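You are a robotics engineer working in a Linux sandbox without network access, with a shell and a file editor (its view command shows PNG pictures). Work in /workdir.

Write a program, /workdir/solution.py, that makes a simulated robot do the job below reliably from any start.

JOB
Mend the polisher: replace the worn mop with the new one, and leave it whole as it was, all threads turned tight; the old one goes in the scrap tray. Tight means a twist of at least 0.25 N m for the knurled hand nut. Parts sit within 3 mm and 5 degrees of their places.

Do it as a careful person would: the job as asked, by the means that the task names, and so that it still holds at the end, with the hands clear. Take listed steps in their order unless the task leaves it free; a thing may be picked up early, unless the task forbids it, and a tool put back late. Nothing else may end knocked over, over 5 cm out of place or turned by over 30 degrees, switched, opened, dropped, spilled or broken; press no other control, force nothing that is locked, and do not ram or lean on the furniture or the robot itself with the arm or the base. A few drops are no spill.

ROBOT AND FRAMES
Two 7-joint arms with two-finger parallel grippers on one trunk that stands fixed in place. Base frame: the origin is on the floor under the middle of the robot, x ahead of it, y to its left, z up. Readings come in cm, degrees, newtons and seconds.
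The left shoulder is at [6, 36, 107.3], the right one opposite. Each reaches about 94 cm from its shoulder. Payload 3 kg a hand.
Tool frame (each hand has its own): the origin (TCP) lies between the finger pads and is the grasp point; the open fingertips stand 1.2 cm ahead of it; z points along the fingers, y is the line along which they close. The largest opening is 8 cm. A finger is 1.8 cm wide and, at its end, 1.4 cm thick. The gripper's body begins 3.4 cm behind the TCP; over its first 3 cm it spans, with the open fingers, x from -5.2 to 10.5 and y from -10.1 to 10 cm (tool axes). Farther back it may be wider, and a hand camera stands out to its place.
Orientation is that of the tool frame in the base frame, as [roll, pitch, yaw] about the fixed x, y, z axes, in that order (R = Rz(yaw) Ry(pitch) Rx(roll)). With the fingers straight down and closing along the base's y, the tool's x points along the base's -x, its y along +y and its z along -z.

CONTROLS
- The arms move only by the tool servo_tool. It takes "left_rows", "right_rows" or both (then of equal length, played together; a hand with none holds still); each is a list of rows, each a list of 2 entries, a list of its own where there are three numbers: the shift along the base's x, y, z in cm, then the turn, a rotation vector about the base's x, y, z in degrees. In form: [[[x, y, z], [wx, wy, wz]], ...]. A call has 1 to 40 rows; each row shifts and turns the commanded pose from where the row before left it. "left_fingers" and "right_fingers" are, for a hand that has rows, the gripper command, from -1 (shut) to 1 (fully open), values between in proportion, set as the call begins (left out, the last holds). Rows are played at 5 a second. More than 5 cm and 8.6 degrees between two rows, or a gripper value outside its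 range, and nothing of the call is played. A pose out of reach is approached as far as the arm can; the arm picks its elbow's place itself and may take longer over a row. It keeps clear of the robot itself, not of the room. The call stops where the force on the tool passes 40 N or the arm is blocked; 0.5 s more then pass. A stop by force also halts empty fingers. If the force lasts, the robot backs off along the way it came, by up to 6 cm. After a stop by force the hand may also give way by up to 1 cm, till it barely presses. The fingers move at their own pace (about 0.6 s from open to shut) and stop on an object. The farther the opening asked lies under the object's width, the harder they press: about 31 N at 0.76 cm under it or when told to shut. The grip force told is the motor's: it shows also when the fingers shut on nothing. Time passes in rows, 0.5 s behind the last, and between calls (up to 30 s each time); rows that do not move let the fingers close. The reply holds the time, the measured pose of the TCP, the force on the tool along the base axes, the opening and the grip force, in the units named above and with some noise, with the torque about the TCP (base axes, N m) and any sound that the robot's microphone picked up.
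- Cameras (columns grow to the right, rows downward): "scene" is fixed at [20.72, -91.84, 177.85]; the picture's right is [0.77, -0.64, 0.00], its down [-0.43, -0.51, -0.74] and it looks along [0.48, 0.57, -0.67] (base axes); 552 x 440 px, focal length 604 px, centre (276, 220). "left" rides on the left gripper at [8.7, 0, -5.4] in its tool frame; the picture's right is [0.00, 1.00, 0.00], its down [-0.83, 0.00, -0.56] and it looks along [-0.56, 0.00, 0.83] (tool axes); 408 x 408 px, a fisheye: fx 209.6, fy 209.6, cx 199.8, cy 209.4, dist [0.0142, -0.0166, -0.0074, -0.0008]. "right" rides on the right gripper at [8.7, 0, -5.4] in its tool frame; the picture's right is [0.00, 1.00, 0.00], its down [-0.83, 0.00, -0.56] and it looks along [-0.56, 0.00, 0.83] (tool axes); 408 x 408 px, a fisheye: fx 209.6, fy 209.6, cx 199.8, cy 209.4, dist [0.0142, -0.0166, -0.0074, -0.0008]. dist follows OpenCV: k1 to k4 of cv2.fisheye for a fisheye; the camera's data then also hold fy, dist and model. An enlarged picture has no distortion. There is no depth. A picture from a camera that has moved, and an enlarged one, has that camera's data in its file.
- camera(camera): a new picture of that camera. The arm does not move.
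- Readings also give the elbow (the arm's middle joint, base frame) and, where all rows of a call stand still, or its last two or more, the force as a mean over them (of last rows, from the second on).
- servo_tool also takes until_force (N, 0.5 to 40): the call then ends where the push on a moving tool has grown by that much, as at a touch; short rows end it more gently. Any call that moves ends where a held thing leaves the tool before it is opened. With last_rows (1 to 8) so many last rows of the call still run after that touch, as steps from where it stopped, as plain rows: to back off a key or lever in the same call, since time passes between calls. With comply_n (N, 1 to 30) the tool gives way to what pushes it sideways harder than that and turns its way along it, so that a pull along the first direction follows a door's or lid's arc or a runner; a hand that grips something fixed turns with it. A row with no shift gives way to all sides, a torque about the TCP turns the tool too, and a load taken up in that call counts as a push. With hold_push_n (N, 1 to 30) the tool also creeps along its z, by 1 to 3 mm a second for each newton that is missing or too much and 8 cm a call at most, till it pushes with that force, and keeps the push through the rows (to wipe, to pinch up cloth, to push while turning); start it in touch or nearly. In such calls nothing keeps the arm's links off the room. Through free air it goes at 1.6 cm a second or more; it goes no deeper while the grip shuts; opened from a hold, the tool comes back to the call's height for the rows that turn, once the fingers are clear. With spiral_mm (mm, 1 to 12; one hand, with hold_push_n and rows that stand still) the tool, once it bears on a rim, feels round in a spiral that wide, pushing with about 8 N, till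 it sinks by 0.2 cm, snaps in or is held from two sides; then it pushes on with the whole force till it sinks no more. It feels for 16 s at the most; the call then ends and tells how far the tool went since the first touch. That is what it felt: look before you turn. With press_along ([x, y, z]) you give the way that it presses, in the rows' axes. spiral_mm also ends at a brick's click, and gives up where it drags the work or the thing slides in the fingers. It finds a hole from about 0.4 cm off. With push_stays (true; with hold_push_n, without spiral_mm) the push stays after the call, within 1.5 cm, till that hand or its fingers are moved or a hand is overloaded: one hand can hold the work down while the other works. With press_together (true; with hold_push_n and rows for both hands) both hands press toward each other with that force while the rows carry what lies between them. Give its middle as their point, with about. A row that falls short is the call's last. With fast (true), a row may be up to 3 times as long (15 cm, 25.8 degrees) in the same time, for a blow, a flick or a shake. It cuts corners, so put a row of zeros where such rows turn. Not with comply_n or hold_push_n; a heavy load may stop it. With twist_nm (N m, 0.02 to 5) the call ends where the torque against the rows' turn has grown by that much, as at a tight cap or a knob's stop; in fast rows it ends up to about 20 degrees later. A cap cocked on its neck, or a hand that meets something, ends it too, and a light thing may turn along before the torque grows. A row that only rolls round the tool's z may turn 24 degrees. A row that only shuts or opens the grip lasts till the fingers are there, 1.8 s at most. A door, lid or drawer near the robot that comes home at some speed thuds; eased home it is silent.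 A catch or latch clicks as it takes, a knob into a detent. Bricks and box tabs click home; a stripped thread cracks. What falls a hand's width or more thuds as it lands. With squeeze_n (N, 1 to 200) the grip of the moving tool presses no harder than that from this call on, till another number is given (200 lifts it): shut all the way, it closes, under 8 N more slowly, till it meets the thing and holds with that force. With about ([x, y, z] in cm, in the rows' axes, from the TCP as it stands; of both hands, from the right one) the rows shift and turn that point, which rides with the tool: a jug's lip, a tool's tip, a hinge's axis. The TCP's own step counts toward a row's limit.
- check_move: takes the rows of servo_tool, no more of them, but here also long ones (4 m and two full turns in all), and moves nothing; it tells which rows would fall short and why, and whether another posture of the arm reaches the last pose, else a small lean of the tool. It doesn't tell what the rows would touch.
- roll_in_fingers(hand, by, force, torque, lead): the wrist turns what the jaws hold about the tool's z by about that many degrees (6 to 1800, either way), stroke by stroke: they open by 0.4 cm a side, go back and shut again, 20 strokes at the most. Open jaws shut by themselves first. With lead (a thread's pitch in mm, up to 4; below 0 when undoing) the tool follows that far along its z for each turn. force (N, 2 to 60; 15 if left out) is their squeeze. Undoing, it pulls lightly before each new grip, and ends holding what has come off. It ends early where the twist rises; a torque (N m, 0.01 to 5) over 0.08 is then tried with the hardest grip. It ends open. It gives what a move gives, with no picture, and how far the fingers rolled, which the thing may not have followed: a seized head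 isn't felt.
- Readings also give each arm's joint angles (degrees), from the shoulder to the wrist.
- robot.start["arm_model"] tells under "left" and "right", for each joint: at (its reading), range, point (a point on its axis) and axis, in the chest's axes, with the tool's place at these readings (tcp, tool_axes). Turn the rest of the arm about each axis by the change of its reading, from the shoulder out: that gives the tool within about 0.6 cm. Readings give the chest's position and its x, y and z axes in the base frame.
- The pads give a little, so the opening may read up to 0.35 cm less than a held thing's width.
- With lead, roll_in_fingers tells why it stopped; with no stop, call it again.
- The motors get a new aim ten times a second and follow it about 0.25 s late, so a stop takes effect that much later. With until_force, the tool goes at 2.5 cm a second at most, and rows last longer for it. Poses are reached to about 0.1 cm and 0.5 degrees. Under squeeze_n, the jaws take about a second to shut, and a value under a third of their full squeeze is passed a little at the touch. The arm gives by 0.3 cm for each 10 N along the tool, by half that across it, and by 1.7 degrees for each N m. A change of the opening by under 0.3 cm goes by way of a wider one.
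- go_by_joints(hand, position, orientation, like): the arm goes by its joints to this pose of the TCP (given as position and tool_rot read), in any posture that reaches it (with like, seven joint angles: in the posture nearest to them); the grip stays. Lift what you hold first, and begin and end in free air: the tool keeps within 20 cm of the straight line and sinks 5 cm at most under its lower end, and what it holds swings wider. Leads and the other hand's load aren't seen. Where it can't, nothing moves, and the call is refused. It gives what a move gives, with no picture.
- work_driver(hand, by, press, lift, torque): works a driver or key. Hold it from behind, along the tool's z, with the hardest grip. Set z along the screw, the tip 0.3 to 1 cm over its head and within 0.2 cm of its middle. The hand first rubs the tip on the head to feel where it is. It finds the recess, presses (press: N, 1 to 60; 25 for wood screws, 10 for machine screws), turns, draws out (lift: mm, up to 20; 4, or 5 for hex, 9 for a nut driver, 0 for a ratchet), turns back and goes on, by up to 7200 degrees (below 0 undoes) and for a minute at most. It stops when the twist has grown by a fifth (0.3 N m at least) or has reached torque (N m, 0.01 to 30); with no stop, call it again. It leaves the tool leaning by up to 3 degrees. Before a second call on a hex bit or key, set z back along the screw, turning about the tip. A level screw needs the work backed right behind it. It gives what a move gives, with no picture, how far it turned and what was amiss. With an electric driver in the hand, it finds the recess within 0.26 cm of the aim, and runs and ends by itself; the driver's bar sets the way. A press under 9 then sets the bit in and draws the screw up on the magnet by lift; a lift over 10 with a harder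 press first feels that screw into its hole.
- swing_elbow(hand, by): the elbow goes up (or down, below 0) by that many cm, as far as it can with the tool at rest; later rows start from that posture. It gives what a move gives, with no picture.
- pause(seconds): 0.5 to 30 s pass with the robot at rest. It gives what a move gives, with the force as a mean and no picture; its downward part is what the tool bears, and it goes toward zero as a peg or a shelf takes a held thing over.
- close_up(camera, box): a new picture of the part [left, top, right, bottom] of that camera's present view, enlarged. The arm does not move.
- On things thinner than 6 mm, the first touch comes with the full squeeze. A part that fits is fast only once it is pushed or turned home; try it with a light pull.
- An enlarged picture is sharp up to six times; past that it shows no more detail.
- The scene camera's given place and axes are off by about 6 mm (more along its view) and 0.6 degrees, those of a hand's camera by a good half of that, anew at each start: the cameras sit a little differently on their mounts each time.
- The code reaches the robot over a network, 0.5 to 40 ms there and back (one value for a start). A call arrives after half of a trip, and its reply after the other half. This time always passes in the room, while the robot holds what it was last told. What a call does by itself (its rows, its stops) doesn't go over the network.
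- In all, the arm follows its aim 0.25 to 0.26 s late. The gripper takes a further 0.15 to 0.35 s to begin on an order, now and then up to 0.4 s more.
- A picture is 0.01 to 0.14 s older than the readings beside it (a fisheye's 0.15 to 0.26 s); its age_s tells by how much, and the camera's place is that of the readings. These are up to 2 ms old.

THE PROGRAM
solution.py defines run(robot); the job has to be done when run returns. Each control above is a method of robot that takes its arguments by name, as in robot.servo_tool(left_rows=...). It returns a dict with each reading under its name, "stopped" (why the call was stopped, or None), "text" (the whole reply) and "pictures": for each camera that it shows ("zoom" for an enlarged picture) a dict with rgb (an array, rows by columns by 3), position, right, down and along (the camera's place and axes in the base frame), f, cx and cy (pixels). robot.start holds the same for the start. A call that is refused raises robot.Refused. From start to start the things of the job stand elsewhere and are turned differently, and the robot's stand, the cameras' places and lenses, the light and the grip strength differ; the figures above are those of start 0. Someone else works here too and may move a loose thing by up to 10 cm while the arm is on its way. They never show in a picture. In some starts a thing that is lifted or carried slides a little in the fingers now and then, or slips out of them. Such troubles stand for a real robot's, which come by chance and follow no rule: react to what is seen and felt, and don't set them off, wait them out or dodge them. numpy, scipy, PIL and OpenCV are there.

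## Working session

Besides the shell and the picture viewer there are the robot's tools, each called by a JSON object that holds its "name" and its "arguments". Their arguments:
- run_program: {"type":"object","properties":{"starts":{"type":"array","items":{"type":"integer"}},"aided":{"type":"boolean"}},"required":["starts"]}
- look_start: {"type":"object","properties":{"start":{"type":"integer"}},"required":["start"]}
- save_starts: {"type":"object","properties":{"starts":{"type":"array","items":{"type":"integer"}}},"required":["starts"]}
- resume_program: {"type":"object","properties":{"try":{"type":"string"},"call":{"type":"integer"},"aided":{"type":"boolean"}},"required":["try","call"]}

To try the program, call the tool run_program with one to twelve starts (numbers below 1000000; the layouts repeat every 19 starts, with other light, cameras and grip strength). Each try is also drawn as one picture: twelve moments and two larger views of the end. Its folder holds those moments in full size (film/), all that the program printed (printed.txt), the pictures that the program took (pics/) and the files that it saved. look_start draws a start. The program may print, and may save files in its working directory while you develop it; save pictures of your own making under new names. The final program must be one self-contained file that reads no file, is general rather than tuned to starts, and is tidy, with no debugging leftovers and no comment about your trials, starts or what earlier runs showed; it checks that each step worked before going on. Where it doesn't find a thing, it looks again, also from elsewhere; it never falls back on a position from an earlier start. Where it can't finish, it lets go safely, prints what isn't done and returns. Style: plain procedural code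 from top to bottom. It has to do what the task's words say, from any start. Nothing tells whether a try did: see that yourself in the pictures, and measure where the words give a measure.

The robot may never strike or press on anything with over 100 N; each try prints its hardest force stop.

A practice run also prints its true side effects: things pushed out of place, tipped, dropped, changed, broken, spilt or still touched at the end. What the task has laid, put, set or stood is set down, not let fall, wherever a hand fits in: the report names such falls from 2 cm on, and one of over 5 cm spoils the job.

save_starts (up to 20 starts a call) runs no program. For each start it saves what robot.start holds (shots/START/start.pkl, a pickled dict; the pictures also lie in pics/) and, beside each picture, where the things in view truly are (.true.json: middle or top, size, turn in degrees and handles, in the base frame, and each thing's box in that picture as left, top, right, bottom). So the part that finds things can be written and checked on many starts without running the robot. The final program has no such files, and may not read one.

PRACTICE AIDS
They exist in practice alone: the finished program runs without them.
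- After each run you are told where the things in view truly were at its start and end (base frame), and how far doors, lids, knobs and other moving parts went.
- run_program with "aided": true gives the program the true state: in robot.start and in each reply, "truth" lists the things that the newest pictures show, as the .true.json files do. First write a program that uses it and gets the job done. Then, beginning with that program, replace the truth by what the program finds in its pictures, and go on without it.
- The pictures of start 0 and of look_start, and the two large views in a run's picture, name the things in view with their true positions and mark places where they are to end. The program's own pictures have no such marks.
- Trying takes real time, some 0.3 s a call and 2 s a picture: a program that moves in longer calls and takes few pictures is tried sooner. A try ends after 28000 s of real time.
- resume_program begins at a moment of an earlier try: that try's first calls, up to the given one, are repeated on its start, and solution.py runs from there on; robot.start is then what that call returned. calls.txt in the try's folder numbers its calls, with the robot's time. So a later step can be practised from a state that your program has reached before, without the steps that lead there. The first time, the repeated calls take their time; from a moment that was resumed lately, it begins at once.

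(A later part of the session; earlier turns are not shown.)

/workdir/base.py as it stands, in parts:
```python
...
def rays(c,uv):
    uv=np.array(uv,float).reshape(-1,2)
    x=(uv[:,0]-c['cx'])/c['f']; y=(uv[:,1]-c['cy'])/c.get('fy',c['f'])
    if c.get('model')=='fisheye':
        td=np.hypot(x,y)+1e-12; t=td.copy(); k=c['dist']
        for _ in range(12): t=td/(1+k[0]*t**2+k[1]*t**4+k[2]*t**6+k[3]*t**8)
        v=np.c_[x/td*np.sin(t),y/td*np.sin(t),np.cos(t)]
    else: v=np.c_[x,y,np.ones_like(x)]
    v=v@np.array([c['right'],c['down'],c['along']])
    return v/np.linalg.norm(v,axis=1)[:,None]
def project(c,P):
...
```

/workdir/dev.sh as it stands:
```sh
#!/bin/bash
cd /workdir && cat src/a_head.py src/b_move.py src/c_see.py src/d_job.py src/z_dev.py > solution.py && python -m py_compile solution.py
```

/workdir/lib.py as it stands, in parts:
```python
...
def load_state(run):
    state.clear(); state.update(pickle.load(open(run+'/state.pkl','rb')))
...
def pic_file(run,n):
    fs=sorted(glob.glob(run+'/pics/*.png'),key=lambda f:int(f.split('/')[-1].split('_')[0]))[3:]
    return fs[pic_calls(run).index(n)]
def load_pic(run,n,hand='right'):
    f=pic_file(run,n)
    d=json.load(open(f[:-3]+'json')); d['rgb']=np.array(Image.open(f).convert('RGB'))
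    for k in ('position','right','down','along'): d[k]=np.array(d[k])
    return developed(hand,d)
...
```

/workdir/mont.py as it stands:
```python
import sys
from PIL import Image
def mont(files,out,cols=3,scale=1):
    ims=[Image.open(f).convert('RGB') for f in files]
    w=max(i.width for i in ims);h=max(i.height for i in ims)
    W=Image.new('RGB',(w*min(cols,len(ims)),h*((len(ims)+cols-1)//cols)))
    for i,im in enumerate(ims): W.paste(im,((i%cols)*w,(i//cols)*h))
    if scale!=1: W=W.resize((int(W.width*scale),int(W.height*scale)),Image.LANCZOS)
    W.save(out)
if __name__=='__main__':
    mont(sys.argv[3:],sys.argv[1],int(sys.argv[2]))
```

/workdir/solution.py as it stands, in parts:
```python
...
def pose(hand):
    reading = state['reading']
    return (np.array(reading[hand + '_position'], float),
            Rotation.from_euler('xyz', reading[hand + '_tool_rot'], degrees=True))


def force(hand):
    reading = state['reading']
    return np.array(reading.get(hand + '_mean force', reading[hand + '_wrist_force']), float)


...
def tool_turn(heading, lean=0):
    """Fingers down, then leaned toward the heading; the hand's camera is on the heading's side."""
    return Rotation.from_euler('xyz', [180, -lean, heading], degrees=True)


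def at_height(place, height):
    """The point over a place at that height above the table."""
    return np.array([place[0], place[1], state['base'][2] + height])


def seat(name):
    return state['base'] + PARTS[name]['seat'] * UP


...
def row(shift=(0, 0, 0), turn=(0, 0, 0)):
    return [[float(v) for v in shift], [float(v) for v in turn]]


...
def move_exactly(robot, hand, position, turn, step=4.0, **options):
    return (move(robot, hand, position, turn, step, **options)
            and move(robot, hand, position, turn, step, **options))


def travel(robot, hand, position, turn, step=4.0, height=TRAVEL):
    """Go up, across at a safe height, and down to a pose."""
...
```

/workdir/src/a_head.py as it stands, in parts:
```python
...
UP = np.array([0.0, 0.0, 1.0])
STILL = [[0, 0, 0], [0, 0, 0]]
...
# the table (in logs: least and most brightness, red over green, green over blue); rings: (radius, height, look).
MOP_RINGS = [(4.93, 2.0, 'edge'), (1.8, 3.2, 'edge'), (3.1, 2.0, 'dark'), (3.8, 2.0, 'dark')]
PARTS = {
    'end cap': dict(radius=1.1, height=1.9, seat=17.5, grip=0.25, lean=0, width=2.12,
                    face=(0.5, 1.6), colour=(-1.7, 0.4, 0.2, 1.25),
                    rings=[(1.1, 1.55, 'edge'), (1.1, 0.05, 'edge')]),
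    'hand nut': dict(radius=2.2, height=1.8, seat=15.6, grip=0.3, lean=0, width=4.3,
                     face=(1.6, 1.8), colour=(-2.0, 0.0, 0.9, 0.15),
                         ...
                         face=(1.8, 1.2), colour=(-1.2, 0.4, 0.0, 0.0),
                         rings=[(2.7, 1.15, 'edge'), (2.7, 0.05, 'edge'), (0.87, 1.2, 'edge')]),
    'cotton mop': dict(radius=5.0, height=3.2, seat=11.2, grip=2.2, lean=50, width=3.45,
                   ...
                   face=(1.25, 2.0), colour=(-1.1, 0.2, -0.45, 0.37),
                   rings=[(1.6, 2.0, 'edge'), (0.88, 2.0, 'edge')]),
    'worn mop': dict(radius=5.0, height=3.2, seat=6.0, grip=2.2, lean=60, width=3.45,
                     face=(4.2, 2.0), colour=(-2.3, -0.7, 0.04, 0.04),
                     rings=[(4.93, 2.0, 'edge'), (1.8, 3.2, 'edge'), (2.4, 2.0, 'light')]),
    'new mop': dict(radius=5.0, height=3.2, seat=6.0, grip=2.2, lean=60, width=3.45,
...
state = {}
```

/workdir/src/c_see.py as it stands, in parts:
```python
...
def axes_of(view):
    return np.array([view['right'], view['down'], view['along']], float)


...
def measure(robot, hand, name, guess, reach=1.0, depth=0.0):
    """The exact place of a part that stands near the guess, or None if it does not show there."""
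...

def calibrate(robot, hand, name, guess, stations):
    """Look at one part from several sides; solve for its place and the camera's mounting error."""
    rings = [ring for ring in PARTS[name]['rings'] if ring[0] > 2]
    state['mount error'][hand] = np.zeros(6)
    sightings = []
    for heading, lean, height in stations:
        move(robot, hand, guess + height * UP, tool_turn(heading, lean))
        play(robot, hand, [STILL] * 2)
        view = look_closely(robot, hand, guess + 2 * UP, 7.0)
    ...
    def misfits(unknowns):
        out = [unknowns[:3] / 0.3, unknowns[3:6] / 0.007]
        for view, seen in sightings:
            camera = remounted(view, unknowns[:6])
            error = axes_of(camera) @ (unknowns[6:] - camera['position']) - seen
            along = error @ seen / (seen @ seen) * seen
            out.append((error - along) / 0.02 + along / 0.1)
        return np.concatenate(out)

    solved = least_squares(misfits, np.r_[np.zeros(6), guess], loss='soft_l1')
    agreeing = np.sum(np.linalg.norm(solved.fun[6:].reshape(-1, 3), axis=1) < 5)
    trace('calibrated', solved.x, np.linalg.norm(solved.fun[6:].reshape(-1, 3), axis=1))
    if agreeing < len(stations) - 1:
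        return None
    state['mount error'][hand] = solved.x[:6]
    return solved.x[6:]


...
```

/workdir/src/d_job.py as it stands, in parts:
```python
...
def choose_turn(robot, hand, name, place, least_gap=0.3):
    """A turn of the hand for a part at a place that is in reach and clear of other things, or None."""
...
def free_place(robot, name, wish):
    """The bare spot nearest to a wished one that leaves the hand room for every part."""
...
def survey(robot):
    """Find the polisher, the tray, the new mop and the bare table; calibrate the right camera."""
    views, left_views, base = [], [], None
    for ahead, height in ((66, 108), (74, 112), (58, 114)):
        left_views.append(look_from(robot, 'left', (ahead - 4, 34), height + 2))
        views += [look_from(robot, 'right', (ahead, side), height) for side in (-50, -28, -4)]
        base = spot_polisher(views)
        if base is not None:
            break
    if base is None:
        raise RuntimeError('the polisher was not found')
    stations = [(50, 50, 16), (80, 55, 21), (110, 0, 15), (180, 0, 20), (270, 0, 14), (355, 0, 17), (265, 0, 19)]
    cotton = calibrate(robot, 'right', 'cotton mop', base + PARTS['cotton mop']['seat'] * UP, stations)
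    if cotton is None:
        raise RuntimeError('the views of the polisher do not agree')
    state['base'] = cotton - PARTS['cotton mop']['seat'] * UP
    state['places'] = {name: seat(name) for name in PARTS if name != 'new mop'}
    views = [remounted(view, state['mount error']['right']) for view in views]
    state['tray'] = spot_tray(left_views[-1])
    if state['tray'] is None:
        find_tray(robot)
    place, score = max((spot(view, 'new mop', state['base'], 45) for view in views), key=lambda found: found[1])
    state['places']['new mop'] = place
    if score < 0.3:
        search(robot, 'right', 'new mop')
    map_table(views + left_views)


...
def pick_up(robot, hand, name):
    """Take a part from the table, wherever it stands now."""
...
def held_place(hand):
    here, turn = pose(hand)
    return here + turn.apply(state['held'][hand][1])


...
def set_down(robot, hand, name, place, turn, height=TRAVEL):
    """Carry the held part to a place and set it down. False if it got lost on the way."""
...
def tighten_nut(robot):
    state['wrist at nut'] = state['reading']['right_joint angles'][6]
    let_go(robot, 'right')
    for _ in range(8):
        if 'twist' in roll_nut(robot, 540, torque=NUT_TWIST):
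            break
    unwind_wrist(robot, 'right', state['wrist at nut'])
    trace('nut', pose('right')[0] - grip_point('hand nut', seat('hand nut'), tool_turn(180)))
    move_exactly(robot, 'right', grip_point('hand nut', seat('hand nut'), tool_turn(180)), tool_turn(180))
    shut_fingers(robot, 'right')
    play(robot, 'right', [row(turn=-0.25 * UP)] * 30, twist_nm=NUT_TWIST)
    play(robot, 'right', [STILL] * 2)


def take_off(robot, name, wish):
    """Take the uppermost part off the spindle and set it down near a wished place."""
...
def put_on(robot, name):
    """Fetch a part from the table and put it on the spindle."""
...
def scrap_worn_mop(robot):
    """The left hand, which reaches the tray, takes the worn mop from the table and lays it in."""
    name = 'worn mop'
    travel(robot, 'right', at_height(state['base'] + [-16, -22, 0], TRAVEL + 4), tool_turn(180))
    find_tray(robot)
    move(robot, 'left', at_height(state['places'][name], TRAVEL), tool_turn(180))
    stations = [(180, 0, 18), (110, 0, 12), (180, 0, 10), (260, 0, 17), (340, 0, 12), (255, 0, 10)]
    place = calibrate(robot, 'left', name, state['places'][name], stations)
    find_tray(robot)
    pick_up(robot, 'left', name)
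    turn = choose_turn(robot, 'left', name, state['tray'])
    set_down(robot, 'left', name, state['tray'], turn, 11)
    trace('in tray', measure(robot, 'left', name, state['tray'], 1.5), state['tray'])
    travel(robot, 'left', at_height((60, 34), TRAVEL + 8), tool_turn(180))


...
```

```bash
cd /workdir && python - <<'E'
exec(open('/workdir/lib.py').read())
run='runs/015_start0'; load_state(run); state['mount error']['left']=np.zeros(6)
ns=[219,222,225,228,231,234]
def move(*a,**k): pass
def play(*a,**k): pass
def trace(*a):
    if a[0]=='calibrated': print(*a)
for rings in ([(4.93,2,'edge'),(2.4,2,'light')],[(4.95,2,'edge'),(4.95,0.05,'edge'),(2.4,2,'light')],[(4.85,2,'edge'),(4.85,0.05,'edge'),(2.4,2,'light')],[(4.75,2,'edge'),(4.75,0.05,'edge'),(2.4,2,'light')],[(2.4,2,'light')]):
    PARTS['worn mop']['rings']=rings; it=iter(ns)
    look_closely=lambda *a: load_pic(run,next(it),'left')
    calibrate(None,'left','worn mop',np.array([72.7,2.95,74.06]),[(0,0,0)]*6)
from mont import mont
mont([pic_file(run,n) for n in (219,225,241,248)],'/tmp/m.png',4,0.8)
E
grep 'worn mop' /tmp/l.txt | grep '!!'
```

```text
calibrated [ 0.15  0.01  0.05  0.   -0.   -0.   72.54  2.84 73.7 ] [0.51 1.3  1.16 0.79 1.85 0.16]
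calibrated [ 0.15  0.01  0.05  0.   -0.   -0.   72.54  2.83 73.7 ] [0.81 1.47 0.64 0.72 1.93 0.38]
calibrated [ 0.14  0.03  0.08  0.   -0.   -0.   72.54  2.83 73.79] [0.71 1.61 0.69 0.69 2.01 0.61]
calibrated [ 0.07  0.08  0.07  0.   -0.   -0.   72.52  2.82 73.79] [1.53 1.26 2.04 0.96 1.53 5.85]
calibrated [ 0.15 -0.03  0.03 -0.   -0.   -0.   72.54  2.84 73.69] [0.47 1.42 1.36 0.65 2.17 0.53]
```

View /tmp/m.png

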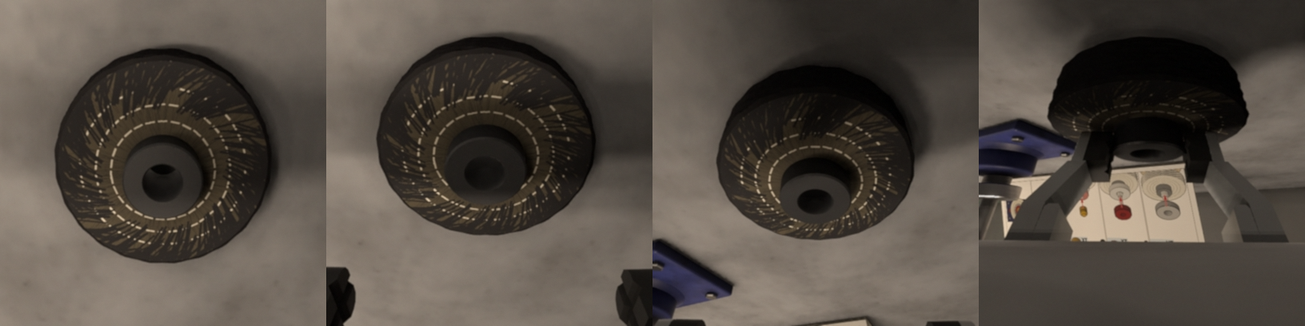

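```bash
cd /workdir && python - <<'E'
s=open('src/a_head.py').read()
s=s.replace("MOP_RINGS = [(4.93,","MOP_RINGS = [(4.97,").replace("rings=[(4.93, 2.0, 'edge'), (1.8, 3.2, 'edge'), (2.4, 2.0, 'light')]","rings=[(4.93, 2.0, 'edge'), (1.75, 3.2, 'edge'), (2.4, 2.0, 'light')]")
s=s.replace("(0.87, 1.2, 'edge')","(0.9, 1.2, 'edge')").replace("(0.88, 2.0, 'edge')","(0.9, 2.0, 'edge')").replace("[(1.1, 1.55, 'edge'), (1.1, 0.05, 'edge')]","[(1.08, 1.55, 'edge'), (1.08, 0.05, 'edge')]")
open('src/a_head.py','w').write(s)
s=open('src/c_see.py').read()
s=s.replace("def calibrate(robot, hand, name, guess, stations):","def calibrate(robot, hand, name, guess, height_doubt, stations):")
s=s.replace("out = [unknowns[:3] / 0.3, unknowns[3:6] / 0.007]","out = [unknowns[:3] / 0.3, unknowns[3:6] / 0.007, (unknowns[8:] - guess[2]) / height_doubt]").replace("solved.fun[6:]","solved.fun[7:]")
open('src/c_see.py','w').write(s)
s=open('src/d_job.py').read()
s=s.replace("* UP, stations)\n    if cotton","* UP, 2.0, stations)\n    if cotton").replace("state['places'][name], stations)","state['places'][name], 0.05, stations)")
s=s.replace('''        play(robot, 'right', [STILL] * 2)
        play(robot, 'right', [row(0.05 * UP)] * 10, until_force=4)
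        play(robot, 'right', [STILL] * 2)
''','''        for _ in range(12):
            play(robot, 'right', [row(0.08 * UP), STILL, STILL])
            if force('right')[2] < -2.5:
                break
''')
open('src/d_job.py','w').write(s)
E
cat > src/x1.py <<'E'

def real_run(robot):
    start = robot.start
    state.update({'reading': start, 'camera': {}, 'table colour': {}, 'mount error': {}, 'held': {}})
    for hand in ('left', 'right'):
        here, turn = pose(hand)
        lens = start['pictures'][hand]
        state['camera'][hand] = (lens, turn.inv().apply(lens['position'] - here), turn.inv().apply(axes_of(lens)))
        state['mount error'][hand] = np.zeros(6)
    survey(robot)
    take_off(robot, 'end cap', state['base'] + [-14, -8, 0])
    name = 'new mop'
    pick_up(robot, 'right', name)
    turn = choose_turn(robot, 'right', name, seat(name))
    travel(robot, 'right', at_height(state['base'], 21) - turn.apply(state['held']['right'][1]), turn, 2.0)
    measure(robot, 'right', name, held_place('right'), 0.7)
    del state['places'][name]
    place, turn = free_place(robot, name, state['base'] + [-11, -32, 0])
    set_down(robot, 'right', name, place, turn)
    put_on(robot, 'end cap')
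E
./dev.sh; cat src/x1.py >> solution.py
```

```text
(no output)
```

{"name": "run_program", "arguments": {"starts": [1,2,3,4,5,6,7,9,11,12,17,18], "aided": true}}

```text
start 1: the program ran to its end; ended at 165 s after 116 calls; force stops 0; side effects: none; picture: runs/016_start1/film.png
truly, at the start (base frame, cm): new mop middle [91.4, -34.7, 75.6], turned -147.0 degrees; cotton mop middle [78.5, -19.0, 86.8], turned -90.0 degrees; clamp flange middle [78.5, -19.0, 89.0], turned -90.0 degrees; knurled hand nut middle [78.5, -19.0, 90.5], turned -90.0 degrees; end cap middle [78.5, -19.0, 92.4], turned -90.0 degrees; worn mop middle [78.5, -19.0, 81.6], turned -90.0 degrees; scrap tray top [84.5, 23.0, 74.4], turned -90.0 degrees
truly, at the end (base frame, cm): new mop middle [68.5, -51.1, 75.6], turned -152.0 degrees; cotton mop middle [78.5, -19.0, 86.8], turned -90.0 degrees; clamp flange middle [78.5, -19.0, 89.0], turned -90.0 degrees; knurled hand nut middle [78.5, -19.0, 90.5], turned -90.0 degrees; end cap middle [78.5, -19.0, 92.4], turned -90.0 degrees; worn mop middle [78.5, -19.0, 81.6], turned -90.0 degrees; scrap tray top [84.5, 23.0, 74.4], turned -90.0 degrees; leaflet middle [116.6, -10.8, 87.3], turned -82.0 degrees; scrap tray middle [84.5, 23.0, 75.2], turned -90.0 degrees

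start 2: the program ran to its end; ended at 168 s after 123 calls; force stops 0; side effects: none; picture: runs/016_start2/film.png
truly, at the start (base frame, cm): new mop middle [83.0, -34.0, 75.6], turned 14.0 degrees; cotton mop middle [78.5, -19.0, 86.8], turned -90.0 degrees; clamp flange middle [78.5, -19.0, 89.0], turned -90.0 degrees; knurled hand nut middle [78.5, -19.0, 90.5], turned -90.0 degrees; end cap middle [78.5, -19.0, 92.4], turned -90.0 degrees; worn mop middle [78.5, -19.0, 81.6], turned -90.0 degrees; scrap tray top [84.5, 23.0, 74.4], turned -90.0 degrees
truly, at the end (base frame, cm): new mop middle [68.7, -51.1, 75.6], turned 0.0 degrees; cotton mop middle [78.5, -19.0, 86.8], turned -90.0 degrees; clamp flange middle [78.5, -19.0, 89.0], turned -90.0 degrees; knurled hand nut middle [78.5, -19.0, 90.5], turned -90.0 degrees; end cap middle [78.5, -19.0, 92.4], turned -114.0 degrees; worn mop middle [78.5, -19.0, 81.6], turned -90.0 degrees; scrap tray top [84.5, 23.0, 74.4], turned -90.0 degrees; leaflet middle [116.1, -8.4, 87.3], turned -98.0 degrees; scrap tray middle [84.5, 23.0, 75.2], turned -90.0 degrees

start 3: the program ran to its end; ended at 161 s after 115 calls; force stops 0; side effects: none; picture: runs/016_start3/film.png
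truly, at the start (base frame, cm): new mop middle [84.5, -40.7, 75.6], turned 43.0 degrees; cotton mop middle [78.5, -19.0, 86.8], turned -90.0 degrees; clamp flange middle [78.5, -19.0, 89.0], turned -90.0 degrees; knurled hand nut middle [78.5, -19.0, 90.5], turned -90.0 degrees; end cap middle [78.5, -19.0, 92.4], turned -90.0 degrees; worn mop middle [78.5, -19.0, 81.6], turned -90.0 degrees; scrap tray top [84.5, 23.0, 74.4], turned -90.0 degrees
truly, at the end (base frame, cm): new mop middle [66.7, -51.2, 75.6], turned 32.0 degrees; cotton mop middle [78.5, -19.0, 86.8], turned -90.0 degrees; clamp flange middle [78.5, -19.0, 89.0], turned -90.0 degrees; knurled hand nut middle [78.5, -19.0, 90.5], turned -90.0 degrees; end cap middle [78.5, -19.0, 92.4], turned -90.0 degrees; worn mop middle [78.5, -19.0, 81.6], turned -90.0 degrees; scrap tray top [84.5, 23.0, 74.4], turned -90.0 degrees; leaflet middle [118.5, -25.7, 87.3], turned -97.0 degrees; scrap tray middle [84.5, 23.0, 75.2], turned -90.0 degrees

start 4: the program ran to its end; ended at 160 s after 115 calls; force stops 0; side effects: none; picture: runs/016_start4/film.png
truly, at the start (base frame, cm): new mop middle [79.4, -37.0, 75.6], turned 48.0 degrees; cotton mop middle [78.5, -14.0, 86.8], turned -90.0 degrees; clamp flange middle [78.5, -14.0, 89.0], turned -90.0 degrees; knurled hand nut middle [78.5, -14.0, 90.5], turned -90.0 degrees; end cap middle [78.5, -14.0, 92.4], turned -90.0 degrees; worn mop middle [78.5, -14.0, 81.6], turned -90.0 degrees; scrap tray top [84.5, 28.0, 74.4], turned -90.0 degrees
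truly, at the end (base frame, cm): new mop middle [68.7, -46.0, 75.6], turned 37.0 degrees; cotton mop middle [78.5, -14.0, 86.8], turned -90.0 degrees; clamp flange middle [78.5, -14.0, 89.0], turned -90.0 degrees; knurled hand nut middle [78.5, -14.0, 90.5], turned -90.0 degrees; end cap middle [78.5, -14.0, 92.4], turned -89.0 degrees; worn mop middle [78.5, -14.0, 81.6], turned -90.0 degrees; scrap tray top [84.5, 28.0, 74.4], turned -90.0 degrees; leaflet middle [116.6, -11.1, 87.3], turned -77.0 degrees; scrap tray middle [84.5, 28.0, 75.2], turned -90.0 degrees

start 5: the program ran to its end; ended at 170 s after 120 calls; force stops 0; side effects: none; picture: runs/016_start5/film.png
truly, at the start (base frame, cm): new mop middle [79.5, -35.8, 75.6], turned -87.0 degrees; cotton mop middle [78.5, -14.0, 86.8], turned -90.0 degrees; clamp flange middle [78.5, -14.0, 89.0], turned -90.0 degrees; knurled hand nut middle [78.5, -14.0, 90.5], turned -90.0 degrees; end cap middle [78.5, -14.0, 92.4], turned -90.0 degrees; worn mop middle [78.5, -14.0, 81.6], turned -90.0 degrees; scrap tray top [84.5, 28.0, 74.4], turned -90.0 degrees
truly, at the end (base frame, cm): new mop middle [68.5, -46.2, 75.6], turned -97.0 degrees; cotton mop middle [78.5, -14.0, 86.8], turned -90.0 degrees; clamp flange middle [78.5, -14.0, 89.0], turned -90.0 degrees; knurled hand nut middle [78.5, -14.0, 90.5], turned -90.0 degrees; end cap middle [78.9, -14.0, 92.9], turned -96.0 degrees; worn mop middle [78.5, -14.0, 81.6], turned -90.0 degrees; scrap tray top [84.5, 28.0, 74.4], turned -90.0 degrees; leaflet middle [106.2, -27.9, 87.3], turned -77.0 degrees; scrap tray middle [84.5, 28.0, 75.2], turned -90.0 degrees

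start 6: the program ran to its end; ended at 165 s after 115 calls; force stops 0; side effects: none; picture: runs/016_start6/film.png
truly, at the start (base frame, cm): new mop middle [84.0, -43.5, 75.6], turned -153.0 degrees; cotton mop middle [78.5, -19.0, 86.8], turned -90.0 degrees; clamp flange middle [78.5, -19.0, 89.0], turned -90.0 degrees; knurled hand nut middle [78.5, -19.0, 90.5], turned -90.0 degrees; end cap middle [78.5, -19.0, 92.4], turned -90.0 degrees; worn mop middle [78.5, -19.0, 81.6], turned -90.0 degrees; scrap tray top [84.5, 23.0, 74.4], turned -90.0 degrees
truly, at the end (base frame, cm): new mop middle [68.4, -51.0, 75.6], turned -161.0 degrees; cotton mop middle [78.5, -19.0, 86.8], turned -90.0 degrees; clamp flange middle [78.5, -19.0, 89.0], turned -90.0 degrees; knurled hand nut middle [78.5, -19.0, 90.5], turned -90.0 degrees; end cap middle [78.5, -19.0, 92.4], turned -89.0 degrees; worn mop middle [78.5, -19.0, 81.6], turned -90.0 degrees; scrap tray top [84.5, 23.0, 74.4], turned -90.0 degrees; leaflet middle [117.4, -20.6, 87.3], turned -100.0 degrees; scrap tray middle [84.5, 23.0, 75.2], turned -90.0 degrees

start 7: the program ran to its end; ended at 161 s after 115 calls; force stops 0; side effects: none; picture: runs/016_start7/film.png
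truly, at the start (base frame, cm): new mop middle [81.4, -31.8, 75.6], turned -49.0 degrees; cotton mop middle [78.5, -14.0, 86.8], turned -90.0 degrees; clamp flange middle [78.5, -14.0, 89.0], turned -90.0 degrees; knurled hand nut middle [78.5, -14.0, 90.5], turned -90.0 degrees; end cap middle [78.5, -14.0, 92.4], turned -90.0 degrees; worn mop middle [78.5, -14.0, 81.6], turned -90.0 degrees; scrap tray top [84.5, 28.0, 74.4], turned -90.0 degrees
truly, at the end (base frame, cm): new mop middle [66.5, -45.9, 75.6], turned -61.0 degrees; cotton mop middle [78.5, -14.0, 86.8], turned -90.0 degrees; clamp flange middle [78.5, -14.0, 89.0], turned -90.0 degrees; knurled hand nut middle [78.5, -14.0, 90.5], turned -90.0 degrees; end cap middle [78.5, -14.0, 92.4], turned -90.0 degrees; worn mop middle [78.5, -14.0, 81.6], turned -90.0 degrees; scrap tray top [84.5, 28.0, 74.4], turned -90.0 degrees; leaflet middle [115.9, -20.9, 87.3], turned -84.0 degrees; scrap tray middle [84.5, 28.0, 75.2], turned -90.0 degrees

start 9: the program ran to its end; ended at 160 s after 115 calls; force stops 0; side effects: none; picture: runs/016_start9/film.png
truly, at the start (base frame, cm): new mop middle [89.5, -33.8, 75.6], turned -14.0 degrees; cotton mop middle [78.5, -19.0, 86.8], turned -90.0 degrees; clamp flange middle [78.5, -19.0, 89.0], turned -90.0 degrees; knurled hand nut middle [78.5, -19.0, 90.5], turned -90.0 degrees; end cap middle [78.5, -19.0, 92.4], turned -90.0 degrees; worn mop middle [78.5, -19.0, 81.6], turned -90.0 degrees; scrap tray top [84.5, 23.0, 74.4], turned -90.0 degrees
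truly, at the end (base frame, cm): new mop middle [68.8, -51.0, 75.6], turned -29.0 degrees; cotton mop middle [78.5, -19.0, 86.8], turned -90.0 degrees; clamp flange middle [78.5, -19.0, 89.0], turned -90.0 degrees; knurled hand nut middle [78.5, -19.0, 90.5], turned -90.0 degrees; end cap middle [78.5, -19.0, 92.4], turned -89.0 degrees; worn mop middle [78.5, -19.0, 81.6], turned -90.0 degrees; scrap tray top [84.5, 23.0, 74.4], turned -90.0 degrees; leaflet middle [116.9, -19.0, 87.3], turned -97.0 degrees; scrap tray middle [84.5, 23.0, 75.2], turned -90.0 degrees

start 11: the program ran to its end; ended at 172 s after 121 calls; force stops 0; side effects: none; picture: runs/016_start11/film.png
truly, at the start (base frame, cm): new mop middle [64.4, -17.7, 75.6], turned -174.0 degrees; cotton mop middle [78.5, -14.0, 86.8], turned -90.0 degrees; clamp flange middle [78.5, -14.0, 89.0], turned -90.0 degrees; knurled hand nut middle [78.5, -14.0, 90.5], turned -90.0 degrees; end cap middle [78.5, -14.0, 92.4], turned -90.0 degrees; worn mop middle [78.5, -14.0, 81.6], turned -90.0 degrees; scrap tray top [84.5, 28.0, 74.4], turned -90.0 degrees
truly, at the end (base frame, cm): new mop middle [68.6, -46.0, 75.6], turned 169.0 degrees; cotton mop middle [78.5, -14.0, 86.8], turned -90.0 degrees; clamp flange middle [78.5, -14.0, 89.0], turned -90.0 degrees; knurled hand nut middle [78.5, -14.0, 90.5], turned -90.0 degrees; end cap middle [78.5, -14.0, 92.4], turned -70.0 degrees; worn mop middle [78.5, -14.0, 81.6], turned -90.0 degrees; scrap tray top [84.5, 28.0, 74.4], turned -90.0 degrees; leaflet middle [102.5, -22.1, 87.3], turned -71.0 degrees; scrap tray middle [84.5, 28.0, 75.2], turned -90.0 degrees

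start 12: the program ran to its end; ended at 165 s after 119 calls; force stops 0; side effects: none; picture: runs/016_start12/film.png
truly, at the start (base frame, cm): new mop middle [91.8, -36.4, 75.6], turned -52.0 degrees; cotton mop middle [78.5, -19.0, 86.8], turned -90.0 degrees; clamp flange middle [78.5, -19.0, 89.0], turned -90.0 degrees; knurled hand nut middle [78.5, -19.0, 90.5], turned -90.0 degrees; end cap middle [78.5, -19.0, 92.4], turned -90.0 degrees; worn mop middle [78.5, -19.0, 81.6], turned -90.0 degrees; scrap tray top [84.5, 23.0, 74.4], turned -90.0 degrees; scrap tray middle [84.5, 23.0, 75.2], turned -90.0 degrees
truly, at the end (base frame, cm): new mop middle [68.6, -51.0, 75.6], turned -58.0 degrees; cotton mop middle [78.5, -19.0, 86.8], turned -90.0 degrees; clamp flange middle [78.5, -19.0, 89.0], turned -90.0 degrees; knurled hand nut middle [78.5, -19.0, 90.5], turned -90.0 degrees; end cap middle [78.5, -19.0, 92.4], turned -89.0 degrees; worn mop middle [78.5, -19.0, 81.6], turned -90.0 degrees; scrap tray top [84.5, 23.0, 74.4], turned -90.0 degrees; leaflet middle [114.7, -8.6, 87.3], turned -95.0 degrees; scrap tray middle [84.5, 23.0, 75.2], turned -90.0 degrees

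start 17: the program ran to its end; ended at 170 s after 124 calls; force stops 1, the hardest at 40 N; side effects: none; picture: runs/016_start17/film.png
truly, at the start (base frame, cm): new mop middle [77.6, -27.8, 75.6], turned -23.0 degrees; cotton mop middle [78.5, -14.0, 86.8], turned -90.0 degrees; clamp flange middle [78.5, -14.0, 89.0], turned -90.0 degrees; knurled hand nut middle [78.5, -14.0, 90.5], turned -90.0 degrees; end cap middle [78.5, -14.0, 92.4], turned -90.0 degrees; worn mop middle [78.5, -14.0, 81.6], turned -90.0 degrees; scrap tray top [84.5, 28.0, 74.4], turned -90.0 degrees
truly, at the end (base frame, cm): new mop middle [68.6, -45.9, 75.6], turned -39.0 degrees; cotton mop middle [78.5, -14.0, 86.8], turned -90.0 degrees; clamp flange middle [78.5, -14.0, 89.0], turned -90.0 degrees; knurled hand nut middle [78.5, -14.0, 90.5], turned -90.0 degrees; end cap middle [92.7, 28.2, 75.1], turned -62.0 degrees; worn mop middle [78.5, -14.0, 81.6], turned -90.0 degrees; scrap tray top [84.5, 28.0, 74.4], turned -90.0 degrees; leaflet middle [116.8, -7.5, 87.3], turned -92.0 degrees; scrap tray middle [84.5, 28.0, 75.2], turned -90.0 degrees

start 18: the program ran to its end; ended at 164 s after 117 calls; force stops 0; side effects: none; picture: runs/016_start18/film.png
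truly, at the start (base frame, cm): new mop middle [70.2, -38.4, 75.6], turned 136.0 degrees; cotton mop middle [78.5, -19.0, 86.8], turned -90.0 degrees; clamp flange middle [78.5, -19.0, 89.0], turned -90.0 degrees; knurled hand nut middle [78.5, -19.0, 90.5], turned -90.0 degrees; end cap middle [78.5, -19.0, 92.4], turned -90.0 degrees; worn mop middle [78.5, -19.0, 81.6], turned -90.0 degrees; scrap tray top [84.5, 23.0, 74.4], turned -90.0 degrees
truly, at the end (base frame, cm): new mop middle [68.4, -52.9, 75.6], turned 113.0 degrees; cotton mop middle [78.5, -19.0, 86.8], turned -90.0 degrees; clamp flange middle [78.5, -19.0, 89.0], turned -90.0 degrees; knurled hand nut middle [78.5, -19.0, 90.5], turned -90.0 degrees; end cap middle [78.5, -19.0, 92.4], turned -30.0 degrees; worn mop middle [78.5, -19.0, 81.6], turned -90.0 degrees; scrap tray top [84.5, 23.0, 74.4], turned -90.0 degrees; leaflet middle [106.8, -17.8, 87.3], turned -110.0 degrees; scrap tray middle [84.5, 23.0, 75.2], turned -90.0 degrees
```

```bash
cd /workdir; cat > ev.sh <<'E'
#!/bin/bash
# events of a run folder
for d in "$@"; do echo "== $d $(tail -3 $d/printed.txt | tr '\n' ' ' | cut -c1-200)"; grep -E '!!|heard|left the|# spot|blocked|passed' $d/log.txt | grep -v 'heard: pop' | sed -E 's/\{[^}]*\}//; s/\[[^]]*\] F/F/' | awk '/# spot/ && n++<3 {next} {print}' | cut -c1-170; done
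E
chmod +x ev.sh; ./ev.sh runs/016_*; ls -l --time-style=full-iso runs/016_*/log.txt | awk '{print $7,$9}' | sort | cut -c1-8,19-
```

```text
== runs/016_start1 
101 r 145.3 [78.62, -19.0, 92.9] F [-7.6, -2.0, 12.6] Tz -0.07 w 2.11 37.8 q7 16.1   heard: snap
   !! in hand knurled hand nut by [0.06 0.04 0.73] tilt 0
== runs/016_start11 
106 r 153.1 [78.24, -14.02, 92.96] F [-3.0, 1.1, 11.9] Tz 0.03 w 2.1 30.1 q7 39.1   heard: snap
   !! in hand knurled hand nut by [-0.04 -0.06  0.75] tilt 0
== runs/016_start12 
   !! in hand new mop by [-0.07  0.04 -0.47] tilt 1
   !! in hand knurled hand nut by [ 0.11 -0.14  0.62] tilt 0
   !! in hand knurled hand nut by [-0.01  0.07 -0.5 ] tilt 0
104 r 145.8 [78.46, -19.02, 92.92] F [-3.8, 1.2, 11.4] Tz 0.02 w 2.14 30.7 q7 17.2   heard: snap
   !! in hand knurled hand nut by [ 0.05 -0.11  0.83] tilt 0
== runs/016_start17 
   !! in hand knurled hand nut by [-0.1  -0.09  0.11] tilt 0
   !! in hand end cap by [ 0.05 -0.05  0.06] tilt 2
109 r 152.3 [78.97, -13.66, 93.36] F [0.3, -1.7, 1.1] Tz -0.01 w 2.14 43.3 q7 20.4  stopped in row 10 (right hand): the force on the tool passed its limit at 40 N (the re
   !! in hand knurled hand nut by [-0.26  0.07  0.47] tilt 0
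   !! in hand end cap by [-0.03 -0.02  0.37] tilt 7
   !! in hand knurled hand nut by [ 0.03 -0.15 -0.26] tilt 0
   !! in hand knurled hand nut by [-0.   -0.01 -0.18] tilt 0
   !! moved end cap [ 79.  -13.6  94.2] -> [92.7 25.8 75.1] tilt 90
   !! moved end cap [92.7 25.8 75.1] -> [92.7 28.2 75.1] tilt 90
== runs/016_start18 
102 r 144.9 [78.38, -18.96, 92.93] F [-1.4, 0.5, 10.0] Tz 0.0 w 2.13 33.2 q7 15.7   heard: snap
   !! in hand knurled hand nut by [-0.1  -0.09  0.8 ] tilt 0
== runs/016_start2 
   !! moved end cap [ 64.5 -27.   74.9] -> [ 59.9 -29.1  74.9] tilt 0
   !! moved end cap [ 59.9 -29.1  74.9] -> [ 57.1 -30.3  74.9] tilt 0
# spot end cap [ 57.05 -30.71  74.03] 0.55
108 r 149.7 [78.62, -18.98, 93.02] F [-1.7, 0.5, 12.8] Tz 0.05 w 2.09 38.7 q7 15.2   heard: snap
   !! in hand knurled hand nut by [-0.08 -0.07  0.73] tilt 0
== runs/016_start3 
100 r 142.3 [78.73, -18.99, 92.96] F [-5.9, 0.0, 13.1] Tz -0.01 w 2.12 39.6 q7 15.7   heard: snap
   !! in hand knurled hand nut by [ 0.03 -0.1   0.74] tilt 0
== runs/016_start4 
100 r 141.3 [78.57, -14.01, 92.94] F [0.1, 2.6, 10.6] Tz -0.01 w 2.13 32.0 q7 18.9   heard: snap
   !! in hand knurled hand nut by [-0.09 -0.06  0.76] tilt 0
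== runs/016_start5 
   !! in hand knurled hand nut by [-0.11 -0.01  0.17] tilt 0
   !! in hand end cap by [-0.04  0.01 -0.  ] tilt 6
   !! in hand knurled hand nut by [ 0.07 -0.37  0.94] tilt 0
   !! in hand end cap by [0.19 0.02 0.34] tilt 32
   !! moved end cap [ 79.  -14.   92.8] -> [ 78.9 -14.   92.9] tilt 28
== runs/016_start6 
   !! moved end cap [ 64.5 -27.   75. ] -> [ 64.4 -26.9  74.9] tilt 0
100 r 146.3 [78.27, -18.99, 92.88] F [-6.7, -2.0, 13.0] Tz -0.06 w 2.12 30.0 q7 15.5   heard: snap
   !! in hand knurled hand nut by [ 0.07 -0.03  0.77] tilt 0
== runs/016_start7 
100 r 142.4 [78.37, -13.99, 92.97] F [-3.0, -5.3, 12.7] Tz -0.06 w 2.14 34.0 q7 19.6   heard: snap
   !! in hand knurled hand nut by [-0.01  0.1   0.8 ] tilt 0
== runs/016_start9 
   !! moved end cap [ 64.7 -26.9  75. ] -> [ 64.6 -27.   74.9] tilt 0
100 r 141.7 [78.71, -19.0, 92.93] F [-7.8, -2.4, 13.1] Tz -0.01 w 2.12 36.9 q7 16.2   heard: snap
   !! in hand knurled hand nut by [0.14 0.02 0.84] tilt 0
16:09:34 runs/016_start4/log.txt
16:09:39 runs/016_start7/log.txt
16:09:42 runs/016_start3/log.txt
16:09:42 runs/016_start1/log.txt
16:09:54 runs/016_start6/log.txt
16:09:57 runs/016_start2/log.txt
16:09:59 runs/016_start11/log.txt
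16:10:03 runs/016_start18/log.txt
16:10:03 runs/016_start9/log.txt
16:10:06 runs/016_start12/log.txt
16:10:09 runs/016_start17/log.txt
16:10:10 runs/016_start5/log.txt
```

```bash
cd /workdir && cat > tl.sh <<'E'
#!/bin/bash
# tl.sh run from to : log lines between call numbers
awk -v a=$2 -v b=$3 '/^[0-9]+ /{n=$1} n>=a&&n<=b' $1/log.txt | grep -v 'in hand knurled hand nut by.*XX' | sed -E "s/stopped in row ([0-9]+) \([a-z]+ hand\): the (force on the tool|torque)/STOP\1/; s/changed by as much.*//; s/'//g; s/until_force/uf/; s/rows: /n/" | cut -c1-165
E
chmod +x tl.sh; ./tl.sh runs/016_start5 88 101 | grep -v 'knurled'; echo; ./tl.sh runs/016_start17 96 110 | grep -v knurled; for s in 1 2 3 4 5 6 7 9 11 12 17 18; do echo $s $(grep '# calibrated' runs/016_start$s/log.txt | cut -c58-82) $(grep '# measure end cap' runs/016_start$s/log.txt | sed -E 's/.*\] \[(.*)\] .*/[\1]/' | sed 's/ 0\.  \]/]/'); done
```

```text
88 r 128.1 [64.45, -22.0, 75.53] [-179.7, 0.2, 179.9] F [-0.9, 0.4, 0.5] Tz 0.01 w 8.0 0.0 q7 18.3 {n8, uf: 6} 
89 r 129.1 [64.35, -22.08, 75.4] [179.8, 0.3, -179.6] F [-0.2, 1.1, -0.7] Tz 0.02 w 8.0 0.1 q7 17.3 {n2, uf: 6} 
90 r 131.8 [64.36, -22.07, 75.41] [179.8, -0.2, -179.6] F [0.21, -0.07, 0.07] Tz -0.01 w 2.13 31.8 q7 17.1 {n7, fingers: -1.0} 
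91 r 132.9 [64.44, -22.06, 77.34] [179.8, -0.2, -179.6] F [-0.8, 0.2, 0.0] Tz 0.0 w 2.13 32.4 q7 16.8 {n3} 
92 close_up
# measure end cap [ 64.57 -22.15  75.95] [ 0.06 -0.06  0.  ] 0.55 0.73
# turn end cap [ 78.49 -14.15  91.52] [180.   0. 180.] 2.0
94 r 135.9 [64.37, -22.04, 98.51] [179.8, -0.2, -179.6] F [0.1, 0.2, 0.9] Tz 0.03 w 2.13 32.3 q7 14.3 {n12} 
95 r 138.4 [78.21, -14.17, 98.57] [180.0, 0.3, 179.9] F [-0.5, -0.9, -1.0] Tz 0.02 w 2.13 32.6 q7 19.3 {n10} 
96 r 139.5 [78.52, -13.85, 95.17] [-179.9, 0.2, 179.9] F [0.0, 0.6, -0.4] Tz 0.0 w 2.13 32.6 q7 19.6 {n3} 
97 r 140.4 [78.45, -14.2, 95.13] [-180.0, -0.3, 179.9] F [0.4, -0.3, 0.2] Tz -0.02 w 2.13 32.0 q7 19.2 {n2} 
98 close_up
# measure end cap [ 78.58 -14.27  93.74] [ 0.06 -0.04  0.  ] 0.6 0.88
99 r 142.6 [78.72, -14.37, 93.88] [179.9, -0.1, 179.9] F [-0.48, -0.82, 4.13] Tz 0.0 w 2.13 31.7 q7 19.1 {n8, uf: 14} 
100 r 143.9 [78.71, -14.36, 93.87] [179.9, -0.1, 179.9] F [-0.4, -0.59, 7.38] Tz 0.0 w 2.13 32.0 q7 19.1 {n4, uf: 14} 
101 r 145.2 [78.72, -14.34, 93.87] [179.8, 0.0, 179.9] F [-0.88, -1.0, 11.75] Tz 0.03 w 2.13 32.1 q7 19.0 {n4, uf: 14} 

96 r 136.0 [78.56, -13.84, 95.15] [-179.9, -0.3, -179.7] F [-0.1, -0.2, -1.2] Tz 0.02 w 2.13 43.1 q7 19.6 {n3} 
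97 r 136.9 [78.62, -13.77, 95.24] [179.6, 0.0, 179.7] F [0.4, -0.3, -0.3] Tz 0.03 w 2.13 43.7 q7 20.0 {n2} 
98 close_up
# measure end cap [ 78.75 -13.62  93.77] [0.11 0.15 0.  ] 0.6 0.92
99 r 139.0 [78.7, -13.7, 93.94] [179.6, 0.1, 179.8] F [-0.81, -0.03, 2.66] Tz 0.0 w 2.13 43.0 q7 20.0 {n8, uf: 14} 
100 r 140.4 [78.67, -13.69, 93.93] [-179.9, 0.2, 179.7] F [0.29, -0.49, 5.97] Tz -0.01 w 2.13 42.9 q7 20.3 {n4, uf: 14} 
101 r 141.5 [78.68, -13.67, 93.92] [-179.9, 0.3, 179.7] F [-0.91, -1.48, 10.18] Tz 0.0 w 2.13 42.5 q7 20.3 {n3, uf: 14} 
102 r 142.6 [78.67, -13.64, 93.93] [-179.9, 0.4, 179.7] F [-1.22, -1.18, 11.52] Tz -0.01 w 2.13 43.4 q7 20.3 {n3, uf: 14} 
103 r 143.7 [78.7, -13.64, 93.93] [180.0, 0.4, 179.8] F [-3.33, -0.2, 16.36] Tz -0.02 w 2.13 44.0 q7 20.3 {n3, uf: 14} 
104 r 145.0 [78.68, -13.65, 93.92] [180.0, 0.7, 179.8] F [-0.09, 1.0, 19.12] Tz 0.0 w 2.13 42.9 q7 20.3 {n4, uf: 14} 
105 r 146.2 [78.68, -13.65, 93.92] [180.0, 0.7, 179.8] F [-1.38, 0.53, 22.06] Tz 0.06 w 2.13 43.0 q7 20.3 {n3, uf: 14} 
106 r 147.3 [78.7, -13.64, 93.9] [-180.0, 0.8, 179.8] F [-2.45, 0.47, 25.89] Tz 0.01 w 2.13 42.7 q7 20.3 {n3, uf: 14} 
107 r 148.6 [78.72, -13.61, 93.86] [-179.9, 1.0, 179.8] F [-2.0, -0.41, 27.58] Tz 0.0 w 2.13 43.1 q7 20.4 {n4, uf: 14} 
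108 r 149.9 [78.74, -13.58, 93.83] [-179.9, 1.1, 179.8] F [-1.64, -0.93, 29.77] Tz 0.0 w 2.14 42.6 q7 20.4 {n4, uf: 14} 
   !! in hand end cap by [ 0.05 -0.05  0.06] tilt 2
109 r 152.3 [78.97, -13.66, 93.36] [-180.0, 1.6, 179.8] F [0.3, -1.7, 1.1] Tz -0.01 w 2.14 43.3 q7 20.4 {n11, uf: 20} STOP10 passed its limit at 40 N (the readings a
   !! in hand end cap by [-0.03 -0.02  0.37] tilt 7
# seated end cap [0.46 0.22 0.37]
110 r 153.4 [78.95, -13.55, 93.41] [-180.0, 1.6, 179.8] F [0.88, -0.95, 1.8] Tz 0.01 w 2.14 43.0 q7 20.5 {n3} 
1 78.62 -18.94 85.22] [0.6 [0.03 0.01] [-0.02 0.02 ] [-0.04 -0.05 ] [0.01 0.03] [0.06 0.03] [-0.11 0.04 0.13]
2 78.61 -19.11 85.23] [0.4 [ 0.13 -0.02 ] [0.01 0.05] [0.41 1.29] [0.19 0.27] [ 0.15 -0.12 ] [ 0.11 -0.09 ] [ 0.04 0. -0.03]
3 78.69 -19.04 85.26] [1.3 [0.11 0.11] [0.08 0.09] [-0.05 0.07 ] [0.01 0. ] [0.06 0.02] [-0.05 0.03 0.1 ]
4 78.54 -14.13 85.2 ] [0.7 [ 0.14 -0.02 ] [ 0.01 -0.01 ] [0.08 0.05] [ 0.01 -0.12 ] [ 0.11 -0.21 ] [-0.06 -0.02 0.11]
5 78.49 -14.15 85.22] [0.6 [0.03 0.01] [0.01 0.04] [-0.02 0. ] [ 0.06 -0.06 ] [ 0.06 -0.04 ] [0.29 0.04 0.54]
6 78.32 -18.95 85.23] [1.1 [ 0.06 -0.13 ] [ 0.12 -0.08 ] [-0.11 0.02 ] [0.13 0.05] [ 0.18 -0.05 ] [ 0.03 -0.03 ]
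7 78.35 -13.89 85.26] [0.7 [ 0.1 -0.1 0. ] [0.06 0.02] [-0. -0.07 ] [0.06 0.19] [0.12 0.11] [-0.04 -0.02 0.02]
9 78.7 -19.01 85.23] [0.8 [0.01 0.05] [0.01 0.04] [-0.11 -0.03 ] [0.09 0.01] [0.03 0.03] [-0.02 0. ]
11 78.37 -14.12 85.22] [1.3 [ 0.2 -0.02 ] [-0.09 0.2 ] [-0.24 0.02 ] [0.03 0.23] [ 0.2 -0.15 ] [-0.04 0.05 0.11]
12 78.51 -19.11 85.21] [0.4 [0.03 0.05] [ 0.09 -0.06 ] [-0.02 0.02 ] [ 0.11 -0.14 ] [ 0.13 -0.09 ] [ 0.01 0.05 -0.07]
17 78.58 -13.88 85.22] [0.6 [ 0.12 -0.15 ] [ 0.03 -0.01 ] [-0. -0.02 ] [0.08 0.09] [0.11 0.15] [ 1.41 0.1 -1.95]
18 78.36 -18.94 85.23] [0.1 [0.05 0.12] [0.04 0.23] [-0.05 0.22 ] [0.08 0.08] [0.15 0.05] [-0.05 -0. 0.23]
```

```bash
cd /workdir && cat > src/x2.py <<'E'

def real_run(robot):
    state.update({'reading': robot.start})
    move(robot, 'left', np.array([60,34,110.]))
    for turn in (tool_turn(180), tool_turn(73, 55)):
        P = np.array([78.5, -19, 104.])
        move_exactly(robot, 'right', P, turn)
        cmd = pose('right')[0].copy()
        def go(tag, rows, **o):
            nonlocal cmd
            play(robot, 'right', rows, **o); cmd = cmd + np.sum([r[0] for r in rows], 0)
            trace('E', tag, pose('right')[0] - cmd, (pose('right')[1] * turn.inv()).as_rotvec(degrees=True))
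        for i in range(3): go('still', [STILL] * 3)
        for i in range(3): go('down1.5', [row(-0.25 * UP)] * 6 + [STILL] * 2, until_force=14)
        for i in range(3): go('up1.5', [row(0.25 * UP)] * 6 + [STILL] * 2)
        for i in range(6): go('down.3', [row(-0.15 * UP)] * 2 + [STILL] * 2)
        for i in range(2): go('still', [STILL] * 6)
        for i in range(4): go('x+.07', [row([0.07, 0, 0])] + [STILL] * 2)
        for i in range(4): go('x-.07', [row([-0.07, 0, 0])] + [STILL] * 2)
        for i in range(4): go('y+.07', [row([0, 0.07, 0])] + [STILL] * 2)
        for i in range(4): go('y-.07', [row([0, -0.07, 0])] + [STILL] * 2)
E
./dev.sh; cat src/x2.py >> solution.py
```

```text
(no output)
```

{"name": "run_program", "arguments": {"starts": [5,17]}}

```text
start 5: the program ran to its end; ended at 99 s after 71 calls; force stops 0; side effects: none; picture: runs/017_start5/film.png
truly, at the start (base frame, cm): new mop middle [79.5, -35.8, 75.6], turned -87.0 degrees; cotton mop middle [78.5, -14.0, 86.8], turned -90.0 degrees; clamp flange middle [78.5, -14.0, 89.0], turned -90.0 degrees; knurled hand nut middle [78.5, -14.0, 90.5], turned -90.0 degrees; end cap middle [78.5, -14.0, 92.4], turned -90.0 degrees; worn mop middle [78.5, -14.0, 81.6], turned -90.0 degrees; scrap tray top [84.5, 28.0, 74.4], turned -90.0 degrees
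truly, at the end (base frame, cm): new mop middle [79.5, -35.8, 75.6], turned -87.0 degrees; cotton mop middle [78.5, -14.0, 86.8], turned -90.0 degrees; clamp flange middle [78.5, -14.0, 89.0], turned -90.0 degrees; knurled hand nut middle [78.5, -14.0, 90.5], turned -90.0 degrees; end cap middle [78.5, -14.0, 92.4], turned -90.0 degrees; worn mop middle [78.5, -14.0, 81.6], turned -90.0 degrees; scrap tray top [84.5, 28.0, 74.4], turned -90.0 degrees; leaflet middle [106.2, -27.9, 87.3], turned -77.0 degrees; scrap tray middle [84.5, 28.0, 75.2], turned -90.0 degrees

start 17: the program ran to its end; ended at 100 s after 71 calls; force stops 0; side effects: none; picture: runs/017_start17/film.png
truly, at the start (base frame, cm): new mop middle [77.6, -27.8, 75.6], turned -23.0 degrees; cotton mop middle [78.5, -14.0, 86.8], turned -90.0 degrees; clamp flange middle [78.5, -14.0, 89.0], turned -90.0 degrees; knurled hand nut middle [78.5, -14.0, 90.5], turned -90.0 degrees; end cap middle [78.5, -14.0, 92.4], turned -90.0 degrees; worn mop middle [78.5, -14.0, 81.6], turned -90.0 degrees; scrap tray top [84.5, 28.0, 74.4], turned -90.0 degrees
truly, at the end (base frame, cm): new mop middle [77.6, -27.8, 75.6], turned -23.0 degrees; cotton mop middle [78.5, -14.0, 86.8], turned -90.0 degrees; clamp flange middle [78.5, -14.0, 89.0], turned -90.0 degrees; knurled hand nut middle [78.5, -14.0, 90.5], turned -90.0 degrees; end cap middle [78.5, -14.0, 92.4], turned -90.0 degrees; worn mop middle [78.5, -14.0, 81.6], turned -90.0 degrees; scrap tray top [84.5, 28.0, 74.4], turned -90.0 degrees; scrap tray middle [84.5, 28.0, 75.2], turned -90.0 degrees; leaflet middle [116.8, -7.5, 87.3], turned -92.0 degrees
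```

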